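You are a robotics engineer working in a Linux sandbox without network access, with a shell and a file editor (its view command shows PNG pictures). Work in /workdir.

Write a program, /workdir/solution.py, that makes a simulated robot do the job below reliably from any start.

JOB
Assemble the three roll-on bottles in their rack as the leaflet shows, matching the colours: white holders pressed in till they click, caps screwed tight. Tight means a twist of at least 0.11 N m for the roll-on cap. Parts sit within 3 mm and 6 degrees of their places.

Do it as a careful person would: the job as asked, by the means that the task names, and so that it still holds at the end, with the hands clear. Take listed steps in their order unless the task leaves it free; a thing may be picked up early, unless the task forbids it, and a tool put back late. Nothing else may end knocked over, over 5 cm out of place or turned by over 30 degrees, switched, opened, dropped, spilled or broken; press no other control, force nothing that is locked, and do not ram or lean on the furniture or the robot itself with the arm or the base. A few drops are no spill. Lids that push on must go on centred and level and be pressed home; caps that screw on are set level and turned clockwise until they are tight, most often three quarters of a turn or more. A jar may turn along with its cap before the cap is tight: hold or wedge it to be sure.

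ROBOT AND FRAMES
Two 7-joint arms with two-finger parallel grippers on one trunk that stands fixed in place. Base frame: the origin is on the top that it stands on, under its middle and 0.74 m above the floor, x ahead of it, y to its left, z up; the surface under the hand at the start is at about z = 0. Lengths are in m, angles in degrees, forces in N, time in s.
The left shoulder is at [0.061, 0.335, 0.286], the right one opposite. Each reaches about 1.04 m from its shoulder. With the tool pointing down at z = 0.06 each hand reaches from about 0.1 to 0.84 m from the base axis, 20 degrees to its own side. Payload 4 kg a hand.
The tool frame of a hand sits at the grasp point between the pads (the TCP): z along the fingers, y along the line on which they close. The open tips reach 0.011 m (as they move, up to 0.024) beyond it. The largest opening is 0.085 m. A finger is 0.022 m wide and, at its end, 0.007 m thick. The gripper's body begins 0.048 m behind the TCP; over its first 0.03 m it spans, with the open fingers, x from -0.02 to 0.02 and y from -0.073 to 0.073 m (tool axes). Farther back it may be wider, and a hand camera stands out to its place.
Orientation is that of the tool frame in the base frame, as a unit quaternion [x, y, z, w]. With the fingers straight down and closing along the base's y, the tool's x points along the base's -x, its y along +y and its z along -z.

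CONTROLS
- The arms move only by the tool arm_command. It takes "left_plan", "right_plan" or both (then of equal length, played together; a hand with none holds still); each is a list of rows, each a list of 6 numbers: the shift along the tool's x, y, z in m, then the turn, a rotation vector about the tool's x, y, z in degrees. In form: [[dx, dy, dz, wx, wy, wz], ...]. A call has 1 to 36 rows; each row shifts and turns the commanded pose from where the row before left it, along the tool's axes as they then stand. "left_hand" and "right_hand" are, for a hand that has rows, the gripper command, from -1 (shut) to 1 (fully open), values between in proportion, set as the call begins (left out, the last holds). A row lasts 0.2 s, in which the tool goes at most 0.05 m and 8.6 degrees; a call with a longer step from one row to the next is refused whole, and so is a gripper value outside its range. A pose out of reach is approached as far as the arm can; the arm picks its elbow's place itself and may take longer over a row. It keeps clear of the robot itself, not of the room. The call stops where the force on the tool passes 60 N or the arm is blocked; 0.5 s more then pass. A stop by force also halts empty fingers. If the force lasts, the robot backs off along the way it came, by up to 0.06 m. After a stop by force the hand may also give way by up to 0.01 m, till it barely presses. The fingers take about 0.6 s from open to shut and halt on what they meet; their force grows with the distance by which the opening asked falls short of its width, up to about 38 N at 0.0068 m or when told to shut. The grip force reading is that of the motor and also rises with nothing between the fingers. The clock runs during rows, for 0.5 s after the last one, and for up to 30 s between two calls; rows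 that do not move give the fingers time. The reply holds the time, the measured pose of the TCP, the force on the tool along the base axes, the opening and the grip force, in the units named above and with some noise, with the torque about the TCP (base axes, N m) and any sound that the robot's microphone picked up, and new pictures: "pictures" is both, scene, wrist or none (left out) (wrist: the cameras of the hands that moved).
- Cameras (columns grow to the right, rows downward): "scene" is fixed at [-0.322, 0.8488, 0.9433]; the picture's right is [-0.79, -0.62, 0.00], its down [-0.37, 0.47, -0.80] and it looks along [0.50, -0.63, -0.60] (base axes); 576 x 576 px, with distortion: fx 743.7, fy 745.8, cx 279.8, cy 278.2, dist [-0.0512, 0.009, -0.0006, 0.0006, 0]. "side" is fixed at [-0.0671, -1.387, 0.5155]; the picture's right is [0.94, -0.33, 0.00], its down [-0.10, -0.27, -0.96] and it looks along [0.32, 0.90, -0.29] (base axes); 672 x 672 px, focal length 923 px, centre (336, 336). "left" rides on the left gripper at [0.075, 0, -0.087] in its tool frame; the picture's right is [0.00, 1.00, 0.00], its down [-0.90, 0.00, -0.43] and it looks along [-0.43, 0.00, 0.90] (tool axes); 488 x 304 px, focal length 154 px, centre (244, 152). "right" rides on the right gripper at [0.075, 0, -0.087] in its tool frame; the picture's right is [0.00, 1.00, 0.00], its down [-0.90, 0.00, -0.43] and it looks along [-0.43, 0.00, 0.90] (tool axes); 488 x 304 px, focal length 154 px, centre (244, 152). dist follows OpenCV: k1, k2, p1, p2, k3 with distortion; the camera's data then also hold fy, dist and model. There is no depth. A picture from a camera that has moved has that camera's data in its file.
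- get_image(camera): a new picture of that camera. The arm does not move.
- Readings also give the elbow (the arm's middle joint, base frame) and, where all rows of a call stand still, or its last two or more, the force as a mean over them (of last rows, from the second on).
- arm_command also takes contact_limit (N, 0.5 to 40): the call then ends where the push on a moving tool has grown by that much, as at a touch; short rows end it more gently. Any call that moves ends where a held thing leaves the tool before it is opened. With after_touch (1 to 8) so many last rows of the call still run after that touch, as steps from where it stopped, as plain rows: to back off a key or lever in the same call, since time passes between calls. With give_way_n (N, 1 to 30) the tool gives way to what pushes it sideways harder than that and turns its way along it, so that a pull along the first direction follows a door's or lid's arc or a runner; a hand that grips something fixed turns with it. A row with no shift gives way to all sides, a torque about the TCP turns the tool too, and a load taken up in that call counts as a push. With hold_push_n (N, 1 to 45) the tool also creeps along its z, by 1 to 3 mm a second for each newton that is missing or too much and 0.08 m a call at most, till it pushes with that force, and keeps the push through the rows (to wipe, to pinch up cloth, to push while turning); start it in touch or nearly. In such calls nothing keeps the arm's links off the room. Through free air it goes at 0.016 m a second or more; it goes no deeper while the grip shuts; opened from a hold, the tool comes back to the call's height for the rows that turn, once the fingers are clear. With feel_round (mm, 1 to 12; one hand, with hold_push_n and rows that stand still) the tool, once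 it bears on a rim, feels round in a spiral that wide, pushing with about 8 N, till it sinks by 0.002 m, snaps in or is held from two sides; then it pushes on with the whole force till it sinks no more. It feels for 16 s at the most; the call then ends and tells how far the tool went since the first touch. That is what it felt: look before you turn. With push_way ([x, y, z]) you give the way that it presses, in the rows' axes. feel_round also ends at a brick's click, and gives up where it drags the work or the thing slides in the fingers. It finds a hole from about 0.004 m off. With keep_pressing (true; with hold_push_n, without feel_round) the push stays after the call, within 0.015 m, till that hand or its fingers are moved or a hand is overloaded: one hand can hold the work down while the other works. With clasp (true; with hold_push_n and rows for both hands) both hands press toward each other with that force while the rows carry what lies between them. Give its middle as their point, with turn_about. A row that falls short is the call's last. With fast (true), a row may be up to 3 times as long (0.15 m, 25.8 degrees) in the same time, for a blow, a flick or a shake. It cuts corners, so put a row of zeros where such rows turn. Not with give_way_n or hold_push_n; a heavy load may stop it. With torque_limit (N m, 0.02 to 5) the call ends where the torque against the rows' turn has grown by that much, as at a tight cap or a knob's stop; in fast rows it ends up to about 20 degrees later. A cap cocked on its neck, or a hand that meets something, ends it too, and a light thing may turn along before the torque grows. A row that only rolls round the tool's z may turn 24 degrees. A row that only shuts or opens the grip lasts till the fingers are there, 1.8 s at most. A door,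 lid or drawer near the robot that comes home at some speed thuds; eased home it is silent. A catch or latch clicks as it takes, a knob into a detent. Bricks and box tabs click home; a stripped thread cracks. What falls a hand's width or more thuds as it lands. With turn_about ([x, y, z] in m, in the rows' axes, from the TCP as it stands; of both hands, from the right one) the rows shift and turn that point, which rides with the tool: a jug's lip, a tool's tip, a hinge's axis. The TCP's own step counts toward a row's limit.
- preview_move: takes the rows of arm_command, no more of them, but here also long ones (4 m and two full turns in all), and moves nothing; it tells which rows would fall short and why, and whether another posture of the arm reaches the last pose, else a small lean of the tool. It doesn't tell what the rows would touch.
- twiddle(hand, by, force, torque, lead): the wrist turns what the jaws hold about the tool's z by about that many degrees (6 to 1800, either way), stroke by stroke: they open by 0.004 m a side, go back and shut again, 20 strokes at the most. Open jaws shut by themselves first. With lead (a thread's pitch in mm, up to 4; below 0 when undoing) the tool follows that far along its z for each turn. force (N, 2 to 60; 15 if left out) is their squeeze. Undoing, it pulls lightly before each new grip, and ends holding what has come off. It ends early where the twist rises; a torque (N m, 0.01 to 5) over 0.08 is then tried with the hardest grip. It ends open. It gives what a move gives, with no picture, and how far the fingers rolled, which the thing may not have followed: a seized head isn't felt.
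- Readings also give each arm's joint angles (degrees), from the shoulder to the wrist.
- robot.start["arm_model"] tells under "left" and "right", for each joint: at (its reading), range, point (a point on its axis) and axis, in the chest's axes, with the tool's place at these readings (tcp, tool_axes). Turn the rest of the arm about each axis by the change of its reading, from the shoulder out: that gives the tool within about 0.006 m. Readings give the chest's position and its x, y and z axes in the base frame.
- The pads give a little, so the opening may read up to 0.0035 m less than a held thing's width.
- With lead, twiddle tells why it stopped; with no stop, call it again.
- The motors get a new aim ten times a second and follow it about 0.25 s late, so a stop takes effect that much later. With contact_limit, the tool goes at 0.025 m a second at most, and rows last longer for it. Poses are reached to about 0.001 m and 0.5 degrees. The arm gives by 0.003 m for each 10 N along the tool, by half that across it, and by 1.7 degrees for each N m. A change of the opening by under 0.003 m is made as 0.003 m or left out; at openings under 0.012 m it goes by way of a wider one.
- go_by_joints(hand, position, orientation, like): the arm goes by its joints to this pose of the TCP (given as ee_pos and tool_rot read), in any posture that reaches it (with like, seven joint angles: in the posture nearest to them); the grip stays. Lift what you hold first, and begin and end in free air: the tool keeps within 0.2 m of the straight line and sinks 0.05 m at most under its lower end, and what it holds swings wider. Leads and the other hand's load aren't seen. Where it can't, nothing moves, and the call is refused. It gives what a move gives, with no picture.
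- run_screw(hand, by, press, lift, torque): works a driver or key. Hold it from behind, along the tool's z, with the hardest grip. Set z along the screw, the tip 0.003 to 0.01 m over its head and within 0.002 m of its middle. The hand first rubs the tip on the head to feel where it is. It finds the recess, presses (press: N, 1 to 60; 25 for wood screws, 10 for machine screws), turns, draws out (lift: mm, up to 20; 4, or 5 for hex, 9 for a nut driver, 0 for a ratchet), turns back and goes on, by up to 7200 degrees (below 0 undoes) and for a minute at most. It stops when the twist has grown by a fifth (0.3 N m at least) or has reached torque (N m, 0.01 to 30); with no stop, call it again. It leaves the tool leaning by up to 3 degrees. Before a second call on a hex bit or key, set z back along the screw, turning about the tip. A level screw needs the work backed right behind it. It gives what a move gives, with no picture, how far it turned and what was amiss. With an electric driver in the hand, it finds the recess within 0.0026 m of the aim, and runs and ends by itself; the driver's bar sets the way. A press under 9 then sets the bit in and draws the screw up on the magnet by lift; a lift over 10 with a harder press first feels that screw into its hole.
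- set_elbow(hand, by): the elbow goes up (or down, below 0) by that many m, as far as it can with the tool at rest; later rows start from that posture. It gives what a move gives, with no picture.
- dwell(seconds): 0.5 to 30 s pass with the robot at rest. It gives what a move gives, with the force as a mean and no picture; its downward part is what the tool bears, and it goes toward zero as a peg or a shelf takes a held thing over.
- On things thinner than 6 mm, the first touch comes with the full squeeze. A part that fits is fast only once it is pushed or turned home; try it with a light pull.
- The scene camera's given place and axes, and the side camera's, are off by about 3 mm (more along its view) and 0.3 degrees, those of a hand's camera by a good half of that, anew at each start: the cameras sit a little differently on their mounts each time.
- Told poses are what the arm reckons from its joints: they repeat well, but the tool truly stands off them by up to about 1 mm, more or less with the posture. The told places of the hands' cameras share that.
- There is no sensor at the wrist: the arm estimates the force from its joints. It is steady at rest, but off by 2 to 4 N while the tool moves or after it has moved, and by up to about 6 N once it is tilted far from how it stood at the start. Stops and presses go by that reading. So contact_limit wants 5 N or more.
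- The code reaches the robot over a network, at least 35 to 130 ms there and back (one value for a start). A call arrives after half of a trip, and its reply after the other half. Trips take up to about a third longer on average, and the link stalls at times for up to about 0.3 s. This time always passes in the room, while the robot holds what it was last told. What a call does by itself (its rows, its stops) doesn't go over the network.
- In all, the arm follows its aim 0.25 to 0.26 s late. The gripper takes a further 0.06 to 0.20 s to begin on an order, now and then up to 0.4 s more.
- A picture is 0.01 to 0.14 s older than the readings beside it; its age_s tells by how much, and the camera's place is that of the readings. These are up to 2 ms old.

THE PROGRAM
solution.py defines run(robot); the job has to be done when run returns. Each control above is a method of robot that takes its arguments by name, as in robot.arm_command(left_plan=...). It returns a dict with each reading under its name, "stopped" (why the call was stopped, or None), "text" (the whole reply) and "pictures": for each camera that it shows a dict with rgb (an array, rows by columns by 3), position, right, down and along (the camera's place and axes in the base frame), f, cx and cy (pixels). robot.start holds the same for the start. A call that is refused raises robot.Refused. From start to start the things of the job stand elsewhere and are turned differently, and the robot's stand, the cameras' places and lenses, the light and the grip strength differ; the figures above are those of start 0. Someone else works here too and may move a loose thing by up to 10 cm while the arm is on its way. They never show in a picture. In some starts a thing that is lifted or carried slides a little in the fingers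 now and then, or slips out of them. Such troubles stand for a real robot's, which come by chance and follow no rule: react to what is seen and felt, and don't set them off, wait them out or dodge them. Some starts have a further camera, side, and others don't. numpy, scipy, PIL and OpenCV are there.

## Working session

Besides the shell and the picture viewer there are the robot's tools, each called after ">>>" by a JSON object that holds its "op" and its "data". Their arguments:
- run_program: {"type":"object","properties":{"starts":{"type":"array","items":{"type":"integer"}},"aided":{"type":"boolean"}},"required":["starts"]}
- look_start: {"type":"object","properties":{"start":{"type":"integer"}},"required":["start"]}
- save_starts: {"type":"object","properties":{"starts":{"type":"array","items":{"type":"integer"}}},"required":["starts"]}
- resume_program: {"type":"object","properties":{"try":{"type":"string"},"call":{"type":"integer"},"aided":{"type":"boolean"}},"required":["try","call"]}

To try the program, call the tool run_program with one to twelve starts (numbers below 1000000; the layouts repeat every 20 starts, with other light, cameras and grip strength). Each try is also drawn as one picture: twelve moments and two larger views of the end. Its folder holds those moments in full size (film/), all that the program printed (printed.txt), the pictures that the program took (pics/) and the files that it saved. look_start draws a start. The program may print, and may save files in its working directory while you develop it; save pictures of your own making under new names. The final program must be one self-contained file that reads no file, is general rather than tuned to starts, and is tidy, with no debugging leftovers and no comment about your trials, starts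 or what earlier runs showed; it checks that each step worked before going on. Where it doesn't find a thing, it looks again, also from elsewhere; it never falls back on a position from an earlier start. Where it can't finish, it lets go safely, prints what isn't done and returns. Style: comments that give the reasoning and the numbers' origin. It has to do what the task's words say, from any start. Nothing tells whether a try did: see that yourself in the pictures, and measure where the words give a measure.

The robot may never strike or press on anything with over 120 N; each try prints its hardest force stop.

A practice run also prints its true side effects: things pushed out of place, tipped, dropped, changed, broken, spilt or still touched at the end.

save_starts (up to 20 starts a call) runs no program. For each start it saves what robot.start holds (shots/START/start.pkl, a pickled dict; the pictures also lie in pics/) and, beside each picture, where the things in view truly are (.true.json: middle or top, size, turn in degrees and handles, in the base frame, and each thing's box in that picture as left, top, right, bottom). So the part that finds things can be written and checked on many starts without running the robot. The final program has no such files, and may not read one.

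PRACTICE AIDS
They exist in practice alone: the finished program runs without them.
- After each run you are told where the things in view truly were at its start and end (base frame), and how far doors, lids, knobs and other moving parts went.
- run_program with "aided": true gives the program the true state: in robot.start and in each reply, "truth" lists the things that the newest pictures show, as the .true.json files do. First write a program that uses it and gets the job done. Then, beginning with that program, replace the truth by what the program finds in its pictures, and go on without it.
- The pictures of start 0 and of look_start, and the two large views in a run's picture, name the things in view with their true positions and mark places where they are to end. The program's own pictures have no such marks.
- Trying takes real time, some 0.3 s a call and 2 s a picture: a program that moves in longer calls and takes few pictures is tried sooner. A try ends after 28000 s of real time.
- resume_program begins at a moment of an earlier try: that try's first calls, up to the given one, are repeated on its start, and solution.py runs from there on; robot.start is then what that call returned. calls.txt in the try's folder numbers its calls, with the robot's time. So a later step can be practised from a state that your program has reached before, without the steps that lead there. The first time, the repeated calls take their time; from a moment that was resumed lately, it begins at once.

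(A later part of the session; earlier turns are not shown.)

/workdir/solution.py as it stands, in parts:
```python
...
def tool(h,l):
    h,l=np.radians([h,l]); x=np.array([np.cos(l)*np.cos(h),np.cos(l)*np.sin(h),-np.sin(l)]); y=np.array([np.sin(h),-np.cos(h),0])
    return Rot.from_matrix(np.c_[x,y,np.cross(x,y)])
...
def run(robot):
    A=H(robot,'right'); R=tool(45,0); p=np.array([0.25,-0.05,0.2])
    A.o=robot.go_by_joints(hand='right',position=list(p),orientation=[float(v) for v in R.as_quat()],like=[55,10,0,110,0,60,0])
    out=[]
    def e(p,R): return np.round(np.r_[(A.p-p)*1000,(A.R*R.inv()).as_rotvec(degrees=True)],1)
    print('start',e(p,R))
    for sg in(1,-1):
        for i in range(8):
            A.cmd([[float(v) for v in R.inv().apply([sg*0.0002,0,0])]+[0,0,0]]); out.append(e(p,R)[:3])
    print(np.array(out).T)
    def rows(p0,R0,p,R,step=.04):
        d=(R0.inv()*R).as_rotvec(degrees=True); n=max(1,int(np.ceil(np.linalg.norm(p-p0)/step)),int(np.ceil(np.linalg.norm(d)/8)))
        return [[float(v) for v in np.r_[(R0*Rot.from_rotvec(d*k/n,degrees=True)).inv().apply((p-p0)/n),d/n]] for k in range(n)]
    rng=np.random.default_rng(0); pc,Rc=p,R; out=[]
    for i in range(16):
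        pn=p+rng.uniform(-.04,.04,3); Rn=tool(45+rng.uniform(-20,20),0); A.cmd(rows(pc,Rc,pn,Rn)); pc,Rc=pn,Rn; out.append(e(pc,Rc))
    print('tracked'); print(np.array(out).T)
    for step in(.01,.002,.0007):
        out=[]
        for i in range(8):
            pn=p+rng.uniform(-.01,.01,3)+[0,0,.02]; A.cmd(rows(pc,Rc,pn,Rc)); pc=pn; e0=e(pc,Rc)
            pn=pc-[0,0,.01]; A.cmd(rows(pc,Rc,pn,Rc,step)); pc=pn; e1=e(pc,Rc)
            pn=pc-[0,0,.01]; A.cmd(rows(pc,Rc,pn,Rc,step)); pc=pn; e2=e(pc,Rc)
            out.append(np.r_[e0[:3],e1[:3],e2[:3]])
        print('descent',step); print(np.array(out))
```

```bash
cd /workdir/w
cat > src/1_model.py <<'E'
"""Assemble the three roll-on bottles in their rack.

The leaflet's steps are done in its order: bottles into the pockets of their colour, white
holders pressed into the necks, balls into the holders, caps screwed on.  Everything is found
with the hand cameras, by fitting the outlines of the parts' known shapes to the pictures.

Lengths are in m and angles in degrees.  The parts' sizes were measured in close-up pictures.
"""
from dataclasses import dataclass, replace

import cv2
import numpy as np
from scipy.ndimage import map_coordinates
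from scipy.optimize import least_squares
from scipy.spatial.transform import Rotation as Rot

UP = np.array([0.0, 0.0, 1.0])
HUES = {"pink": 352, "green": 122, "violet": 262}  # in the order of the rack's patches

# Heights above the table.
TRAY_FLOOR = 0.005
RACK_TOP = 0.030
POCKET_FLOOR = 0.005

# The rack, in its own frame: x along the row of pockets, each with its colour patch beside it.
RACK_SIZE = (0.200, 0.084)
PITCH = 0.066
POCKET_Y = 0.008
PATCH_Y, PATCH_SIZE = -0.027, (0.044, 0.018)

# The parts, each from the middle of its foot.
HEIGHT = {"bottle": 0.069, "holder": 0.020, "ball": 0.016, "cap": 0.036}
WIDTH = {"bottle": 0.032, "holder": 0.023, "ball": 0.016, "cap": 0.031}
SHOULDER, NECK_RADIUS, MOUTH_RADIUS = 0.055, 0.0125, 0.009
STEM, STEM_RADIUS, CUP_RADIUS = 0.008, 0.0085, 0.0084
CAP_BAND = 0.004  # the gold band at the cap's open end doesn't show the cap's colour


def wrap(angle, period=360):
    return (angle + period / 2) % period - period / 2


def turned(angle):
    return Rot.from_euler("z", angle, degrees=True)


def bearing(vector):
    return np.degrees(np.arctan2(vector[1], vector[0]))


def towards(angle):
    return turned(angle).apply([1.0, 0.0, 0.0])


def circle(radius, z):
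    angles = np.linspace(0, 2 * np.pi, 48, endpoint=False)
    return np.c_[radius * np.cos(angles), radius * np.sin(angles), np.full(48, z)]


def cylinder(radius, low, high):
    return np.vstack([circle(radius, low), circle(radius, high)])


def rectangle(x, y, size, z):
    return np.array([[x + i * size[0] / 2, y + j * size[1] / 2, z] for i in (-1, 1) for j in (-1, 1)])


def bottle_body(low):
    """A square prism whose edges are rounded off by 0.8 mm."""
    full, cut = WIDTH["bottle"], WIDTH["bottle"] - 0.0016
    return np.vstack([rectangle(0, 0, size, z) for size in ((full, cut), (cut, full))
                      for z in (low, SHOULDER)])


def sphere(radius):
    latitudes = np.radians(np.arange(-85, 86, 10))
    return np.vstack([circle(radius * np.cos(a), radius * (1 + np.sin(a))) for a in latitudes])


@dataclass
class Outline:
    """Convex pieces whose joint outline shows as a fall of `signal` to `contrast` of its value."""
    signal: str
    contrast: float
    pieces: list


def outlines(kind, colour):
    """What a camera sees of a thing; the first entry is its silhouette."""
    if kind == "rack":
        return [Outline(c, 0.4, [rectangle(PITCH * (i - 1), PATCH_Y, PATCH_SIZE, RACK_TOP)])
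                for i, c in enumerate(HUES)]
    top, radius = HEIGHT[kind], WIDTH[kind] / 2
    if kind == "bottle":
        return [Outline(colour, 0.4, [bottle_body(0), cylinder(NECK_RADIUS, SHOULDER, top)]),
                Outline("dark", 0.85, [circle(MOUTH_RADIUS, top)])]
    if kind == "holder":
        return [Outline("white", 0.8, [cylinder(radius, STEM, top), cylinder(STEM_RADIUS, 0, STEM)]),
                Outline("dark", 0.8, [circle(CUP_RADIUS, top)])]
    if kind == "cap":
        return [Outline(colour, 0.4, [cylinder(radius, CAP_BAND, top)])]
    return [Outline(colour, 0.4, [sphere(radius)])]


@dataclass
class Pose:
    pos: np.ndarray
    rot: Rot

    def __call__(self, points):
        return self.rot.apply(np.array(points, float)) + self.pos

    def __mul__(self, other):
        return Pose(self(other.pos), self.rot * other.rot)

    def inv(self):
        return Pose(-self.rot.inv().apply(self.pos), self.rot.inv())

    def shifted(self, shift):
        return Pose(self.pos + shift, self.rot)

    @property
    def yaw(self):
        return bearing(self.rot.apply([1, 0, 0]))

    @property
    def axis(self):
        return self.rot.apply(UP)

    @property
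    def tilt(self):
        return np.degrees(np.arccos(np.clip(self.axis[2], -1, 1)))


def upright(x, y, z, yaw=0.0):
    return Pose(np.array([x, y, z], float), turned(yaw))


@dataclass
class Thing:
    kind: str
    colour: str
    pose: Pose
    score: float = 0.0  # how well the pictures bear it out, 0 to 1

    def __str__(self):
        return f"{self.colour} {self.kind}"

    @property
    def middle(self):
        return self.pose([0, 0, HEIGHT[self.kind] / 2])


class Trouble(Exception):
    """A step that did not work."""


E
cat > src/2_vision.py <<'E'
# ---------------------------------------------------------------------------------- seeing

FINGER_TIP = 0.024  # beyond the TCP, at all openings under 0.05


class View:
    """A hand camera's picture, with the tool's pose and opening when it was taken."""

    def __init__(self, picture, tool, opening, mount):
        rgb = picture["rgb"].astype(np.float32)
        # Table and trays are grey and fill most of a picture: their tint is the camera's cast.
        lit = rgb[(rgb.min(2) > 45) & (rgb.max(2) < 250)]
        self.rgb = rgb / np.median(lit / lit.mean(1, keepdims=True), axis=0)
        red, green, blue = np.moveaxis(self.rgb, 2, 0)
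        self.chroma = red - (green + blue) / 2 + 0.866j * (green - blue)
        axes = np.array([picture[name] for name in ("right", "down", "along")]).T
        self.told = Pose(np.array(picture["position"], float), Rot.from_matrix(axes))
        self.focal = picture["f"]
        self.centre = np.array([picture["cx"], picture["cy"]]) - 0.5
        self.tool, self.opening = tool, opening
        self.set_mount(mount)

    def set_mount(self, mount):
        """`mount` is the camera's true pose in the frame of its told one."""
        self.camera = self.told * mount
        self.axes = self.camera.rot.as_matrix()

    def depth(self, points):
        return (points - self.camera.pos) @ self.axes[:, 2]

    def project(self, points):
        local = (points - self.camera.pos) @ self.axes
        return self.focal * local[..., :2] / np.maximum(local[..., 2:], 1e-3) + self.centre

    def on_level(self, pixel, z):
        """Where the ray through a pixel comes down to height z (far off, if it never does)."""
        ray = self.axes @ np.r_[(pixel - self.centre) / self.focal, 1]
        return self.camera.pos + ray * (z - self.camera.pos[2]) / min(ray[2], -1e-3)

    def signal(self, name):
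        """A picture in which the named colour is high; it mixes linearly across an edge."""
        if name == "white":
            return self.rgb.min(2)
        if name == "dark":
            return 255 - self.rgb.mean(2)
        return (self.chroma * np.exp(-1j * np.radians(HUES[name]))).real

    def mask(self, colour):
        if colour == "white":
            # Small things that are lighter than what lies around them.
            light = cv2.GaussianBlur(self.signal("white"), (0, 0), 0.7)
            size = int(self.focal * 0.045 / self.camera.pos[2]) | 1
            around = cv2.morphologyEx(light, cv2.MORPH_OPEN, np.ones((size, size), np.uint8))
            return (light > 1.25 * around + 15) & (abs(self.chroma) < 0.3 * light)
        off_hue = wrap(np.degrees(np.angle(self.chroma)) - HUES[colour])
        return (abs(off_hue) < 32) & (abs(self.chroma) > 8 + 0.13 * self.rgb.max(2))

    def shows(self, points):
        """Which points are inside the picture and not behind the gripper."""
        pixels = self.project(points)
        size = np.array(self.rgb.shape[1::-1])
        seen = (self.depth(points) > 0.02) & (pixels > 3).all(1) & (pixels < size - 4).all(1)
        to_tool = self.tool.inv()
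        eye = to_tool(self.camera.pos)
        rays = to_tool(points) - eye
        inner = self.opening / 2 + 0.0025
        tip = FINGER_TIP + 0.001 if self.opening < 0.07 else 0.015
        boxes = [([-0.013, inner, -0.05], [0.013, inner + 0.016, tip]),
                 ([-0.013, -inner - 0.016, -0.05], [0.013, -inner, tip]),
                 ([-0.02, -0.08, -0.1], [0.02, 0.08, tip - 0.048])]
        for low, high in boxes:
            cuts = np.array([low - eye, high - eye])[:, None] / np.where(rays == 0, 1e-9, rays)
            enter, leave = cuts.min(0).max(1), cuts.max(0).min(1)
            seen &= ~((enter < leave) & (enter < 1))
        return seen


def outline_samples(view, pose, pieces):
    """Points of the pieces that lie on their joint outline, a pixel apart, and its normals."""
    polygons = []
    for piece in pieces:
        pixels = view.project(pose(piece))
        hull = cv2.convexHull(pixels.astype(np.float32), returnPoints=False)[:, 0]
        sides = np.roll(pixels[hull], -1, 0) - pixels[hull]
        lengths = np.linalg.norm(sides, axis=1) + 1e-9
        polygons.append((piece[hull], pixels[hull], lengths, sides[:, ::-1] * [1, -1] / lengths[:, None]))
    points, normals = [], []
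    for polygon in polygons:
        corners, _, lengths, outward = polygon
        ends = np.cumsum(lengths)
        along = np.arange(0.5, min(ends[-1], 2000))
        side = np.searchsorted(ends, along)
        rest = ends[side] - along
        share = (rest / lengths[side])[:, None]
        samples = corners[side] * share + np.roll(corners, -1, 0)[side] * (1 - share)
        keep = view.shows(pose(samples)) if len(samples) else np.zeros(0, bool)
        if len(corners) == 4:  # blur rounds a rectangle's corners off
            keep &= np.minimum(rest, lengths[side] - rest) > 2.5
        beyond = view.project(pose(samples)) + 1.5 * outward[side]
        for other in polygons:
            if other is not polygon:
                keep &= ((beyond[:, None] - other[1]) * other[3]).sum(2).max(1) > 0
        points.append(samples[keep])
        normals.append(outward[side][keep])
    return np.vstack(points), np.vstack(normals)


def find_edges(signal, pixels, normals, reach, contrast):
    """For each pixel the place within `reach` along its normal where the signal falls."""
    steps = np.arange(-reach - 2, reach + 2.01, 0.25)  # so 8 steps are 2 px
    lines = pixels[:, None] + steps[:, None] * normals[:, None]
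    values = map_coordinates(signal, [lines[..., 1], lines[..., 0]], order=1, mode="nearest")
    inside, outside, offsets = values[:, :-16], values[:, 16:], steps[8:-8]
    fall = (values[:, 4:-12] - values[:, 12:-4]) * np.exp(-(offsets / reach) ** 2 / 2)
    fall *= (outside < contrast * inside) & (inside - outside > 10)
    best, rows = fall.argmax(1), np.arange(len(pixels))
    found = (fall[rows, best] > 0) & (best > 0) & (best < len(offsets) - 1)
    slope = np.clip(-np.diff(values[rows[:, None], best[:, None] + np.arange(1, 16)]), 0, None) ** 2
    offset = offsets[best] + slope @ (np.arange(14) - 6.5) / 4 / (slope.sum(1) + 1e-9)
    return pixels + offset[:, None] * normals, found


def nudged(pose, change, pivot=np.zeros(3)):
    """The pose after a shift and a turn (rotation vector) about `pivot`, all in its own axes."""
    turn = Rot.from_rotvec(change[3:6], degrees=True)
    return pose * Pose(change[:3] + pivot - turn.apply(pivot), turn)


def fit(views, pose, shape, spread, pivot=np.zeros(3), mount_spread=None, reaches=(5, 3, 2, 2)):
    """Move a shape until its outlines lie on the pictures' edges.

    `spread` is how far each of the six coordinates of `nudged` may plausibly change.  With
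    `mount_spread` the camera's mount is fitted too.  Gives the pose, the share of the visible
    outline that lies within a pixel of an edge, and the mount.
    """
    spread = np.r_[spread, np.zeros(6) if mount_spread is None else mount_spread]
    free = spread > 0

    def unpack(guess):
        change = np.zeros(12)
        change[free] = guess * spread[free]
        mount = nudged(upright(0, 0, 0), change[6:])
        if mount_spread is not None:
            for view in views:
                view.set_mount(mount)
        return nudged(pose, change, pivot), mount

    def misses(guess):
        now = unpack(guess)[0]
        return np.concatenate([((view.project(now(points)) - edges) * normals).sum(1)
                               for view, points, edges, normals in matches])

    guess = np.zeros(free.sum())
    for reach in reaches:
        now, matches, visible = unpack(guess)[0], [], 0
        for view in views:
            for outline in shape:
                points, normals = outline_samples(view, now, outline.pieces)
                if len(points):
                    edges, found = find_edges(view.signal(outline.signal), view.project(now(points)),
                                              normals, reach, outline.contrast)
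                    visible += len(points)
                    if found.any():
                        matches.append((view, points[found], edges[found], normals[found]))
        if sum(len(match[1]) for match in matches) < 12:
            return pose, 0.0, unpack(0 * guess)[1]
        # Edges scatter by about 0.3 px, and more than that at first; neighbours err alike.
        scale = 0.3 if reach <= 2 else 1.0
        guess = least_squares(lambda g: np.r_[robust(misses(g) / scale) / 2, g], guess, max_nfev=12).x
    share = (abs(misses(guess)) < 1).sum() / visible
    fitted, mount = unpack(guess)
    return fitted, share, mount


def robust(misses):
    """Residuals whose squares are Cauchy's loss, so that stray edges count for little."""
    return np.sign(misses) * np.sqrt(np.log1p(misses ** 2))


def on_table(point):
    """Whether a point is in the part of the table that the hands can work on."""
    return 0.05 < point[0] < 0.66 and abs(point[1]) < 0.75


def spot_rack(view):
    """The rack's rough pose, from the row of three patches in a map of the plane of its top."""
    cell = 0.002
    xs, ys = np.arange(0.0, 0.5, cell), np.arange(-0.36, 0.4, cell)
    grid = np.stack([*np.meshgrid(xs, ys), np.full((len(ys), len(xs)), RACK_TOP)], -1)
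    pixels = view.project(grid).astype(np.float32)
    maps = [cv2.remap(view.mask(c).astype(np.float32), pixels, None, cv2.INTER_LINEAR) for c in HUES]
    offsets = np.arange(-17, 18) * cell
    kernel_grid = np.stack([*np.meshgrid(offsets, offsets), np.zeros((35, 35))], -1).reshape(-1, 3)
    best = (0.0, None)
    for yaw in range(0, 360, 4):
        beyond = (abs(turned(-yaw).apply(kernel_grid)[:, :2]) - np.array(PATCH_SIZE) / 2).max(1)
        patch, margin = beyond < 0, (beyond > 0.002) & (beyond < 0.008)
        kernel = (patch / patch.sum() - margin / margin.sum()).reshape(35, 35).astype(np.float32)
        total = 0
        for i, colour_map in enumerate(maps):
            shift = turned(yaw).apply([PITCH * (i - 1), PATCH_Y, 0]) / cell
            total = total + cv2.warpAffine(cv2.filter2D(colour_map, -1, kernel) / 3,
                                           np.array([[1, 0, -shift[0]], [0, 1, -shift[1]]]), (len(xs), len(ys)))
        row, column = np.unravel_index(total.argmax(), total.shape)
        if total[row, column] > best[0]:
            best = (total[row, column], upright(xs[column], ys[row], 0, yaw))
    return best[1] if best[0] > 0.4 else None


def blobs(view, colour):
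    """The convex hulls of a colour's patches in the picture."""
    mask = cv2.morphologyEx(view.mask(colour).astype(np.uint8), cv2.MORPH_CLOSE, np.ones((3, 3), np.uint8))
    corners = np.array([[-0.5, 0], [0.5, 0], [0, -0.5], [0, 0.5]], np.float32)
    contours = cv2.findContours(mask, cv2.RETR_EXTERNAL, cv2.CHAIN_APPROX_SIMPLE)[0]
    hulls = [cv2.convexHull((c.astype(np.float32) + corners).reshape(-1, 2)) for c in contours]
    return [hull for hull in hulls if cv2.contourArea(hull) > 8]


def centroid(hull):
    moments = cv2.moments(hull)
    return np.array([moments["m10"], moments["m01"]]) / max(moments["m00"], 1e-9)


def silhouette(view, pose, points):
    return cv2.convexHull(view.project(pose(points)).astype(np.float32))


def overlap(first, second):
    """Intersection over union of two convex polygons."""
    areas = cv2.contourArea(first), cv2.contourArea(second)
    shared = min(max(cv2.intersectConvexConvex(first, second)[0], 0), *areas)
    return shared / max(sum(areas) - shared, 1e-9)


def stances(kind):
    """The ways in which a part can rest on a tray: its turn and the height of its middle."""
    yaws = range(0, 90, 10) if kind == "bottle" else [0]
    return [(turned(yaw), TRAY_FLOOR + HEIGHT[kind] / 2) for yaw in yaws]


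def spot(view, kind, colour):
    """For each blob of the colour that could be such a part, the pose that explains it best."""
    points = np.vstack(outlines(kind, colour)[0].pieces)
    half = np.array([0, 0, HEIGHT[kind] / 2])
    found = []
    for blob in blobs(view, colour):
        best, aim = None, centroid(blob)
        for rot, z in stances(kind):
            middle = view.on_level(aim, z)
            if not on_table(middle):
                break
            pose = Pose(middle - rot.apply(half), rot)
            pose = pose.shifted(middle - view.on_level(centroid(silhouette(view, pose, points)), z))
            score = overlap(silhouette(view, pose, points), blob)
            if score < 0.2:
                break
            if best is None or score > best.score:
                best = Thing(kind, colour, pose, score)
        if best is not None and best.score > 0.45:
            found.append(best)
    return sorted(found, key=lambda thing: -thing.score)


def refine(views, thing):
    """The part's exact pose on what it rests on."""
    spread = [0.005, 0.005, 0, 0, 0, 10 if thing.kind == "bottle" else 0]
    pose, share, _ = fit(views, thing.pose, outlines(thing.kind, thing.colour), spread)
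    return replace(thing, pose=pose, score=share)


E
cat > src/3_arm.py <<'E'
# ---------------------------------------------------------------------------------- moving

WRIST = 0.31  # from the TCP back to the wrist joint, as in the arm model
NEAREST, FARTHEST = 0.26, 0.71  # the wrist's distance from the shoulder that the elbow allows
MOST_TWIST = 145  # of the last joint's 175, the rest being kept for the elbow's swing
OPEN = 0.085


def tool_rot(heading, lean=0.0):
    """Fingers down, camera on the side `heading`, the wrist leant to that side by `lean`."""
    return turned(heading + 180) * Rot.from_euler("y", 180 - lean, degrees=True)


def heading_of(rot):
    return bearing(rot.apply([0, 1, 0])) + 90


class Arm:
    """One arm with its gripper and camera."""

    def __init__(self, robot, side):
        self.robot, self.side = robot, side
        self.sign = 1 if side == "left" else -1
        self.shoulder = np.array([0.06, 0.33 * self.sign, 0.286])
        self.mount = upright(0, 0, 0)
        self.reply = robot.start
        self.aim = self.pose  # rows start from the commanded pose, which the robot doesn't tell

    def reading(self, name):
        return self.reply[f"{self.side}_{name}"]

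    @property
    def pose(self):
        return Pose(np.array(self.reading("ee_pos"), float), Rot.from_quat(self.reading("tool_rot")))

    @property
    def opening(self):
        return self.reading("gripper_width")

    def wrist(self, pose):
        return pose([0, 0, -WRIST]) - self.shoulder

    def twist(self, pose):
        """About the last joint's angle: it is 0 with the camera turned away from the shoulder."""
        return wrap(heading_of(pose.rot) - bearing(self.wrist(pose)))

    def reaches(self, pose):
        return NEAREST <= np.linalg.norm(self.wrist(pose)) <= FARTHEST and abs(self.twist(pose)) <= MOST_TWIST

    def outward(self, point):
        return bearing(point - self.shoulder)

    def within_reach(self, pose):
        """The pose, raised out of the zone round the shoulder that the wrist can't enter."""
        wrist = self.wrist(pose)
        lacking = NEAREST ** 2 - wrist[:2] @ wrist[:2]
        return pose.shifted(UP * max(np.sqrt(lacking) - wrist[2], 0)) if lacking > 0 else pose

    def take(self, reply):
        """Note the reply of a call that may have ended anywhere."""
        self.reply = reply
        self.aim = self.pose
        return reply

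    def follow(self, poses, opening=None, rest=0, **options):
        """One row to each pose and `rest` rows standing still; gives why it stopped, or None."""
        rows, last = [], self.aim
        for pose in poses:
            step = last.inv() * pose
            rows.append([float(v) for v in (*step.pos, *step.rot.as_rotvec(degrees=True))])
            last = pose
        rows += [[0.0] * 6] * rest
        if opening is not None:
            options[f"{self.side}_hand"] = float(np.clip(2 * opening / OPEN - 1, -1, 1))
        for first in range(0, len(rows), 36):
            self.take(self.robot.arm_command(**{f"{self.side}_plan": rows[first:first + 36]}, **options))
            if self.reply["stopped"]:
                return self.reply["stopped"]
        # The tool scatters by some 0.4 mm round the commanded pose; a larger gap means that
        # the command itself has changed.
        gap = last.inv() * self.pose
        if np.linalg.norm(gap.pos) < 0.0015 and gap.rot.magnitude() < np.radians(1):
            self.aim = nudged(last, 0.3 * np.r_[gap.pos, gap.rot.as_rotvec(degrees=True)])
        return None

    def line(self, goal, step=0.04):
        """Poses along the straight way to a near goal."""
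        shift, turn = goal.pos - self.aim.pos, (self.aim.rot.inv() * goal.rot).as_rotvec()
        count = int(max(np.linalg.norm(shift) / step, np.degrees(np.linalg.norm(turn)) / 8)) + 1
        return [Pose(self.aim.pos + shift * share, self.aim.rot * Rot.from_rotvec(turn * share))
                for share in np.arange(1, count + 1) / count]

    def move(self, goal, step=0.04, **options):
        return self.follow(self.line(goal, step), **options)

    def travel(self, goal, height, **options):
        """Up to `height`, across and down, turning the way that the last joint has room for."""
        start = self.aim
        top = [pose.shifted(UP * max(height - pose.pos[2], 0)) for pose in (start, goal)]
        if np.linalg.norm((goal.pos - start.pos)[:2]) < 0.002 and (start.inv() * goal).rot.magnitude() < 0.05:
            return self.move(goal, **options)
        swing = wrap(bearing(self.wrist(goal)) - bearing(self.wrist(start)))
        turn = self.twist(goal) - self.twist(start) + swing
        tilt = ((turned(turn) * start.rot).inv() * goal.rot).as_rotvec()
        way = [start]
        way += [self.within_reach(Pose(top[0].pos + (top[1].pos - top[0].pos) * share,
                                       turned(turn * share) * start.rot * Rot.from_rotvec(tilt * share)))
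                for share in np.linspace(0, 1, 25)]
        return self.follow(spaced(way + [goal]), **options)

    def grip(self, opening):
        self.follow([], opening=opening, rest=4)

    def look(self):
        picture = self.robot.get_image(camera=self.side)["pictures"][self.side]
        return View(picture, self.pose, self.opening, self.mount)

    @property
    def home(self):
        """Over the arm's own tray, and higher than the leaflet (0.265 m)."""
        return Pose(np.array([0.33, 0.33 * self.sign, 0.33]), tool_rot(-45 * self.sign))

    def go_home(self):
        self.travel(self.home, 0.15, opening=OPEN, rest=1)

    def unfold(self):
        """Home with the elbow up, the posture in which the joints reach both tray and rack."""
        raised = self.aim.shifted(UP * max(self.home.pos[2] + 0.03 - self.aim.pos[2], 0))
        self.move(raised, opening=OPEN)
        goal = self.home.shifted(UP * 0.03)
        self.take(self.robot.go_by_joints(hand=self.side, position=goal.pos.tolist(),
                                          orientation=goal.rot.as_quat().tolist(),
                                          like=[0, 0, 0, 100, 0, 80, 45]))


def spaced(way, step=0.035, turn=8.0):
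    """Poses along a way, as far apart as a row may be, and at its corners."""
    fine = [way[0]]
    for first, second in zip(way, way[1:]):
        shift, spin = second.pos - first.pos, (first.rot.inv() * second.rot).as_rotvec(degrees=True)
        count = int(np.ceil(4 * max(np.linalg.norm(shift) / step, np.linalg.norm(spin) / turn) - 1e-6))
        fine += [Pose(first.pos + shift * k / count, first.rot * Rot.from_rotvec(spin * k / count, degrees=True))
                 for k in range(1, count + 1)]
    poses = [fine[0]]
    for before, here, after in zip(fine, fine[1:], fine[2:]):
        gap = poses[-1].inv() * after
        coming, going = here.pos - before.pos, after.pos - here.pos
        corner = coming @ going < 0.7 * np.linalg.norm(coming) * np.linalg.norm(going)
        if corner or np.linalg.norm(gap.pos) > step or np.degrees(gap.rot.magnitude()) > turn:
            poses.append(here)
    return poses[1:] + [way[-1]]


E
cat > build.sh <<'E'
#!/bin/bash
cd /workdir/w/src; cat [0-9]*.py > /workdir/solution.py
[ -n "$1" ] && for f in "$@"; do cat $f.py >> /workdir/solution.py; done
python3 -m py_compile /workdir/solution.py && rm -rf /workdir/__pycache__
E
chmod +x build.sh
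cat > src/dev.py <<'E'


# ---- development logging
import pickle, re
np.set_printoptions(precision=4, suppress=True, linewidth=200)
_N = [0]
_look = Arm.look
def _logged_look(self):
    picture = self.robot.get_image(camera=self.side)["pictures"][self.side]
    _N[0] += 1
    with open("views.pkl", "ab") as f:
        pickle.dump((_N[0], self.side, picture, self.pose.pos, self.pose.rot.as_quat(), self.opening,
                     self.mount.pos, self.mount.rot.as_quat()), f)
    print(f"    [view {_N[0]} {self.side}]")
    return View(picture, self.pose, self.opening, self.mount)
Arm.look = _logged_look
_take = Arm.take
_C = [0]
def _logged_take(self, reply):
    _take(self, reply)
    extra = [l for l in reply["text"].split("\n") if not re.match(r"(left_|right_|chest|t:|left joints allow|right joints allow|truth)", l)]
    p = self.pose
    print(f"      {reply['t']:.1f} {self.side[0]} {p.pos*1000} h{heading_of(p.rot):.1f} l{180-p.tilt:.1f} w{self.opening*1000:.1f} g{self.reading('grip_force')} F{self.reading('force')} T{self.reading('torque')[2]} q{np.round(self.reading('joint angles')).astype(int)}", " | ".join(extra))
    return reply
Arm.take = _logged_take
E
cat > src/4_job.py <<'E'
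def run(robot):
    arms = [Arm(robot, "left"), Arm(robot, "right")]
    for arm in arms[::-1]:
        arm.unfold()
    L, R = arms
    rack = None
    for arm in arms:
        arm.travel(Pose(np.array([0.3, 0.25 * arm.sign, 0.28]), tool_rot(-90 * arm.sign)), 0.2, rest=1)
        v = arm.look()
        rack = spot_rack(v)
        rack, share, _ = fit([v], rack, outlines("rack", None), [.005, .005, 0, 0, 0, 4])
        print("rack", rack.pos, rack.yaw, share)
        views = [v]
        for tw in (-130, -45, 45, 130):
            arm.travel(arm.within_reach(Pose(rack.pos + UP * 0.11, tool_rot(arm.outward(rack.pos) + tw))), 0.11, rest=2)
            views.append(arm.look())
        rack, share, arm.mount = fit(views, rack, outlines("rack", None), [.005, .005, 0, 0, 0, 4], mount_spread=[.002] * 3 + [.25] * 3)
        print("rack", rack.pos, rack.yaw, share, "mount", arm.mount.pos, arm.mount.rot.as_rotvec(degrees=True))
        arm.go_home()
    def find(arm, kind, colour):
        arm.travel(Pose(np.array([0.42, 0.33 * arm.sign, 0.25]), tool_rot(-90 * arm.sign)), 0.15, opening=OPEN, rest=1)
        c = [t for t in spot(arm.look(), kind, colour) if t.pose.pos[1] * arm.sign > 0.1 and t.pose.pos[0] < (0.55 if arm is L else 0.44)]
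        print([(t.pose.pos, round(t.score, 2)) for t in c])
        return c[0]
    def pick(arm, kind, colour, tip, lean=0, dx=0):
        t = find(arm, kind, colour)
        h = arm.outward(t.pose.pos)
        if kind == "bottle": h += wrap(t.pose.yaw - h, 90)
        rot = tool_rot(h, lean)
        at = lambda t: Pose(np.r_[t.pose.pos[:2], tip] - rot.apply([dx, 0, FINGER_TIP]), rot)
        arm.travel(at(t).shifted(UP * (HEIGHT[kind] + 0.025 - tip)), 0.15, rest=2)
        v = arm.look()
        t = min(spot(v, kind, colour), key=lambda u: np.linalg.norm(u.pose.pos - t.pose.pos)); print(t, t.pose.pos, t.score)
        t = refine([v], t); print(t, t.pose.pos, t.pose.yaw, t.score)
        if kind == "bottle": rot = tool_rot(h + wrap(t.pose.yaw - h, 90), lean)
        arm.move(at(t).shifted(UP * (HEIGHT[kind] + 0.012 - tip)), opening=WIDTH[kind] + 0.018, rest=2)
        arm.move(at(t), contact_limit=8)
        arm.grip(WIDTH[kind] - 0.008)
        held = arm.pose.inv() * t.pose
        held.pos[1] = 0
        arm.look()
        print("held", held.pos)
        return held
    def over(arm, held, spot_, h, lean=0):
        rot = tool_rot(h, lean)
        return Pose(spot_ - rot.apply(held.pos), rot)
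    colour = "green"
    held = pick(L, "bottle", colour, 0.040)
    h = rack.yaw + 180 * round((L.outward(rack.pos) - rack.yaw) / 180)
    pocket = lambda z: rack([0, POCKET_Y, z])
    L.travel(over(L, held, pocket(0.045), h), 0.15, rest=2)
    v = L.look()
    rack, share, _ = fit([v], rack, outlines("rack", None), [.002, .002, 0, 0, 0, 1]); print("rack", rack.pos, rack.yaw, share)
    L.move(over(L, held, pocket(0.033), h)); print("foot", (L.pose * held).pos - pocket(0))
    L.move(over(L, held, pocket(0.0), h), contact_limit=8); print("foot", (L.pose * held).pos - pocket(0))
    floor = (L.pose * held).pos[2]
    L.grip(0.045); L.move(L.aim.shifted(UP * 0.06), rest=2); L.look()
    held = pick(L, "holder", "white", 0.0145)
    L.travel(over(L, held, pocket(0.09), h), 0.15, rest=2)
    v = L.look()
    b, share, _ = fit([v], upright(*pocket(0.005), rack.yaw), outlines("bottle", colour), [.001, .001, 0, 0, 0, 1]); print("bottle", b.pos - pocket(0), share)
    neck = lambda z: np.r_[b.pos[:2], z]
    L.move(over(L, held, neck(0.078), h)); print("foot", (L.pose * held).pos - neck(0))
    L.move(over(L, held, neck(0.06), h), contact_limit=6); print("foot", (L.pose * held).pos - neck(0))
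    for f in (10, 20, 30, 40):
        L.follow([], rest=8, hold_push_n=f); print("foot", f, (L.pose * held).pos - neck(0))
        if "click" in L.reply["text"]: break
    L.look()
    L.grip(0.04); L.move(L.aim.shifted(UP * 0.04), rest=2); L.look()
    L.grip(0); L.move(Pose(neck(0.1), L.aim.rot), contact_limit=6); L.move(L.aim.shifted(UP * 0.04))
    L.go_home()
    held = pick(R, "ball", colour, 0.0105)
    h = rack.yaw + 180 * round((R.outward(rack.pos) - rack.yaw) / 180)
    R.travel(over(R, held, neck(0.1), h), 0.15, rest=2); R.look()
    R.move(over(R, held, neck(0.07), h), contact_limit=6); print("foot", (R.pose * held).pos - neck(0))
    R.move(R.aim.shifted(UP * 0.001)); R.grip(0.03); R.move(R.aim.shifted(UP * 0.03), rest=2); R.look()
    held = pick(R, "cap", colour, 0.019)
    R.travel(over(R, held, neck(0.105), h), 0.15, rest=2); R.look()
    R.move(over(R, held, neck(0.055), h), contact_limit=6); print("foot", (R.pose * held).pos - neck(0)); R.look()
    for k in range(2):
        R.take(robot.twiddle(hand="right", by=720, force=30, torque=0.16, lead=3))
        print("foot", (R.pose * held).pos - neck(0)); R.look()
    R.move(R.aim.shifted(UP * 0.05), rest=2); R.look()
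    R.go_home()
E
./build.sh dev
```

```text
(no output)
```

>>> {"op": "run_program", "data": {"starts": [0]}}

```text
start 0: the program crashed; ended at 16 s after 6 calls; force stops 0; side effects: none; picture: runs/005_start0/film.png
truly, at the start (base frame, m): capping rack middle [0.258, -0.022, 0.015], turned 140.0 degrees; roll-on bottle middle [0.451, 0.275, 0.04], turned -77.0 degrees; roller ball middle [0.3, -0.457, 0.013], turned -90.0 degrees; roll-on bottle middle [0.468, 0.205, 0.04], turned -77.0 degrees; roller ball middle [0.3, -0.313, 0.013], turned -90.0 degrees; roll-on bottle middle [0.435, 0.345, 0.04], turned -77.0 degrees; roller ball middle [0.3, -0.385, 0.013], turned -90.0 degrees; ball holder middle [0.318, 0.318, 0.015], turned -77.0 degrees; roll-on cap middle [0.42, -0.313, 0.023], turned -90.0 degrees; ball holder middle [0.334, 0.248, 0.015], turned -77.0 degrees; roll-on cap middle [0.42, -0.385, 0.023], turned -90.0 degrees; ball holder middle [0.351, 0.178, 0.015], turned -77.0 degrees; roll-on cap middle [0.42, -0.457, 0.023], turned -90.0 degrees; second roll-on tray middle [0.36, -0.385, 0.006], turned -90.0 degrees; first roll-on tray middle [0.393, 0.261, 0.006], turned -77.0 degrees; roll-on leaflet middle [0.621, -0.444, 0.133], turned -91.0 degrees
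truly, at the end (base frame, m): capping rack middle [0.258, -0.022, 0.015], turned 140.0 degrees; roll-on bottle middle [0.451, 0.275, 0.04], turned -77.0 degrees; roller ball middle [0.3, -0.457, 0.013], turned -90.0 degrees; roll-on bottle middle [0.468, 0.205, 0.04], turned -77.0 degrees; roller ball middle [0.3, -0.313, 0.013], turned -90.0 degrees; roll-on bottle middle [0.435, 0.345, 0.04], turned -77.0 degrees; roller ball middle [0.3, -0.385, 0.013], turned -90.0 degrees; ball holder middle [0.318, 0.318, 0.015], turned -77.0 degrees; roll-on cap middle [0.42, -0.313, 0.023], turned -90.0 degrees; ball holder middle [0.334, 0.248, 0.015], turned -77.0 degrees; roll-on cap middle [0.42, -0.385, 0.023], turned -90.0 degrees; ball holder middle [0.351, 0.178, 0.015], turned -77.0 degrees; roll-on cap middle [0.42, -0.457, 0.023], turned -90.0 degrees; first roll-on tray middle [0.393, 0.261, 0.006], turned -77.0 degrees; second roll-on tray middle [0.36, -0.385, 0.006], turned -90.0 degrees; roll-on leaflet middle [0.621, -0.444, 0.133], turned -91.0 degrees
      0.8 r [ 371.9 -270.7  360.1] h179.9 l0.2 w85.3 g0.0 F[-0.6, 0.0, 0.2] T-0.17 q[118 -30  71  98  28  92 132] 
      6.9 r [ 330.2 -330.2  359.5] h45.0 l0.1 w85.3 g0.0 F[-2.3, 0.1, 0.5] T0.07 q[ -2  -6  -2 102   0  84  46] 
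      7.8 l [535.4  91.4 360.5] h179.9 l0.2 w85.3 g0.1 F[-1.2, 0.6, 0.2] T0.01 q[ 14  34 -28  54  15  96 144] 
      13.5 l [330.2 330.  360.2] h-45.0 l0.2 w85.3 g0.2 F[0.5, 1.0, 0.9] T-0.19 q[ -5  -6  -4 102   0  84  46] 
      15.5 l [299.6 249.7 279.6] h269.9 l0.3 w85.3 g0.1 F[0.8, 0.6, 1.3] T0.06 q[  6  -5 -11 117  -1  68  74] 
    [view 1 left]
Traceback (most recent call last):
  File "solution.py", line 591, in run
    rack, share, _ = fit([v], rack, outlines("rack", None), [.005, .005, 0, 0, 0, 4])
                     ~~~^^^^^^^^^^^^^^^^^^^^^^^^^^^^^^^^^^^^^^^^^^^^^^^^^^^^^^^^^^^^^
  File "solution.py", line 312, in fit
    now, matches, visible = unpack(guess)[0], [], 0
                            ~~~~~~^^^^^^^
  File "solution.py", line 303, in unpack
    return nudged(pose, change, pivot), mount
           ~~~~~~^^^^^^^^^^^^^^^^^^^^^
  File "solution.py", line 283, in nudged
    return pose * Pose(change[:3] + pivot - turn.apply(pivot), turn)
           ~~~~~^~~~~~~~~~~~~~~~~~~~~~~~~~~~~~~~~~~~~~~~~~~~~~~~~~~~
TypeError: unsupported operand type(s) for *: 'NoneType' and 'Pose'
```

```bash
cd /workdir/w; sed -i 's/Pose(np.array(\[0.3, 0.25 \* arm.sign, 0.28\]), tool_rot(-90 \* arm.sign))/Pose(np.array([0.23, 0.04, 0.28]), tool_rot(0))/; s/Pose(np.array(\[0.42, 0.33 \* arm.sign, 0.25\]), tool_rot(-90 \* arm.sign))/Pose(np.array([0.33, 0.33 * arm.sign, 0.25]), tool_rot(0))/' src/4_job.py; ./build.sh dev
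```

```text
(no output)
```

>>> {"op": "run_program", "data": {"starts": [0]}}

```text
start 0: the program ran to its end; ended at 230 s after 99 calls; force stops 0; side effects: none; picture: runs/006_start0/film.png
truly, at the start (base frame, m): capping rack middle [0.258, -0.022, 0.015], turned 140.0 degrees; roll-on bottle middle [0.451, 0.275, 0.04], turned -77.0 degrees; roller ball middle [0.3, -0.457, 0.013], turned -90.0 degrees; roll-on bottle middle [0.468, 0.205, 0.04], turned -77.0 degrees; roller ball middle [0.3, -0.313, 0.013], turned -90.0 degrees; roll-on bottle middle [0.435, 0.345, 0.04], turned -77.0 degrees; roller ball middle [0.3, -0.385, 0.013], turned -90.0 degrees; ball holder middle [0.318, 0.318, 0.015], turned -77.0 degrees; roll-on cap middle [0.42, -0.313, 0.023], turned -90.0 degrees; ball holder middle [0.334, 0.248, 0.015], turned -77.0 degrees; roll-on cap middle [0.42, -0.385, 0.023], turned -90.0 degrees; ball holder middle [0.351, 0.178, 0.015], turned -77.0 degrees; roll-on cap middle [0.42, -0.457, 0.023], turned -90.0 degrees; second roll-on tray middle [0.36, -0.385, 0.006], turned -90.0 degrees; first roll-on tray middle [0.393, 0.261, 0.006], turned -77.0 degrees; roll-on leaflet middle [0.621, -0.444, 0.133], turned -91.0 degrees
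truly, at the end (base frame, m): capping rack middle [0.258, -0.022, 0.015], turned 140.0 degrees; roll-on bottle middle [0.451, 0.275, 0.04], turned -77.0 degrees; roller ball middle [0.3, -0.457, 0.013], turned -90.0 degrees; roll-on bottle middle [0.253, -0.028, 0.045], turned -128.0 degrees; roller ball middle [0.253, -0.029, 0.089], turned 77.0 degrees; roll-on bottle middle [0.435, 0.345, 0.04], turned -77.0 degrees; roller ball middle [0.3, -0.385, 0.013], turned -90.0 degrees; ball holder middle [0.318, 0.318, 0.015], turned -77.0 degrees; roll-on cap middle [0.42, -0.313, 0.023], turned -90.0 degrees; ball holder middle [0.253, -0.028, 0.081], turned -101.0 degrees; roll-on cap middle [0.253, -0.028, 0.084], turned -46.0 degrees; ball holder middle [0.351, 0.178, 0.015], turned -77.0 degrees; roll-on cap middle [0.42, -0.457, 0.023], turned -90.0 degrees; second roll-on tray middle [0.36, -0.385, 0.006], turned -90.0 degrees; first roll-on tray middle [0.393, 0.261, 0.006], turned -77.0 degrees; roll-on leaflet middle [0.621, -0.444, 0.133], turned -91.0 degrees
116.4] h139.9 l0.1 w15.9 g22.9 F[-0.8, -1.2, 0.5] T-0.04 q[ 10  49 -76 117  56  63  26] 
      136.2 r [254.7 -26.8 116.3] h139.9 l0.1 w29.6 g0.0 F[-0.8, -1.2, 0.6] T-0.03 q[ 10  49 -76 117  56  63  26] 
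      137.4 r [254.5 -26.9 146.3] h139.9 l0.1 w29.6 g0.1 F[-0.1, 0.4, -0.6] T-0.11 q[  8  47 -80 115  52  66  29] 
    [view 26 right]
      142.1 r [ 329.  -331.1  250.1] h-0.1 l0.2 w84.7 g0.0 F[-0.6, 1.6, 0.8] T-0.03 q[-81  16 -94 118  17  64 -21] 
    [view 27 right]
[(array([ 0.4196, -0.3865,  0.005 ]), 0.97)]
      144.5 r [ 419.1 -386.2   85.7] h-8.9 l0.2 w84.7 g0.1 F[-1.4, 0.2, 0.5] T0.04 q[-45  39 -52 119  45  44 -44] 
    [view 28 right]
green cap [ 0.4196 -0.386   0.005 ] 0.9624653801766422
green cap [ 0.4198 -0.3859  0.005 ] 0.0 1.0
      145.8 r [ 419.3 -386.7   72.3] h-8.9 l0.2 w48.7 g0.1 F[-1.7, 0.5, 1.6] T0.06 q[-43  40 -50 119  47  42 -46] 
      147.5 r [ 419.5 -386.1   42.8] h-8.9 l0.1 w48.7 g0.1 F[-0.6, -1.0, 0.6] T-0.07 q[-40  43 -46 121  52  38 -50] 
      149.3 r [ 419.5 -386.2   43.7] h-8.9 l0.1 w30.7 g37.0 F[-0.4, -0.4, 0.4] T-0.12 q[-41  43 -46 121  52  38 -50] 
    [view 29 right]
held [0.0002 0.     0.0387]
      155.3 r [253.8 -27.4 143.8] h139.8 l0.3 w30.4 g36.7 F[-1.0, -1.0, 1.8] T-0.04 q[  8  51 -84 115  55  70  25] 
    [view 30 right]
      157.5 r [254.2 -27.5 116.5] h139.8 l0.3 w30.4 g36.1 F[-1.6, -0.7, 1.2] T0.0 q[ 10  52 -80 117  59  67  23] stopped in row 2 (right hand): the force on the tool changed by as much as was asked; the commanded pose now lies on the row's line, as far along as the tool got
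foot [ 0.0001 -0.      0.0778]
    [view 31 right]
      209.4 r [252.8 -28.  111.1] h-40.1 l0.3 w45.5 g0.0 F[-1.9, -1.2, 1.2] T0.1 q[ 68  24  14 120  -9  38 -89] fingers rolled: 720.0 | strokes: 5
foot [-0.001  -0.001   0.0724]
    [view 32 right]
      224.9 r [253.3 -27.2 110. ] h209.5 l0.0 w45.2 g0.1 F[-0.5, -0.3, 0.6] T0.01 q[  91   29   46  120  -30   43 -176] fingers rolled: 72.0 | strokes: 3 | stopped: the twist at the wrist rose to the torque asked for
foot [-0.001   0.      0.0713]
    [view 33 right]
      226.4 r [253.3 -27.5 159.8] h209.5 l0.0 w45.2 g0.2 F[-0.9, -0.9, 0.3] T-0.05 q[ 102   27   62  117  -30   54 -175] 
    [view 34 right]
      229.6 r [ 292.4 -188.4  249.5] h122.5 l0.4 w85.3 g0.0 F[-0.2, 0.6, 0.5] T-0.09 q[  78   71  139  120  -44  118 -175] right hand out of reach, approached as far as the arm can: row 13 (row 13: joint 6, 7 at its end (1 is at the shoulder); short by 0.004 m and 2.0 degrees)
```

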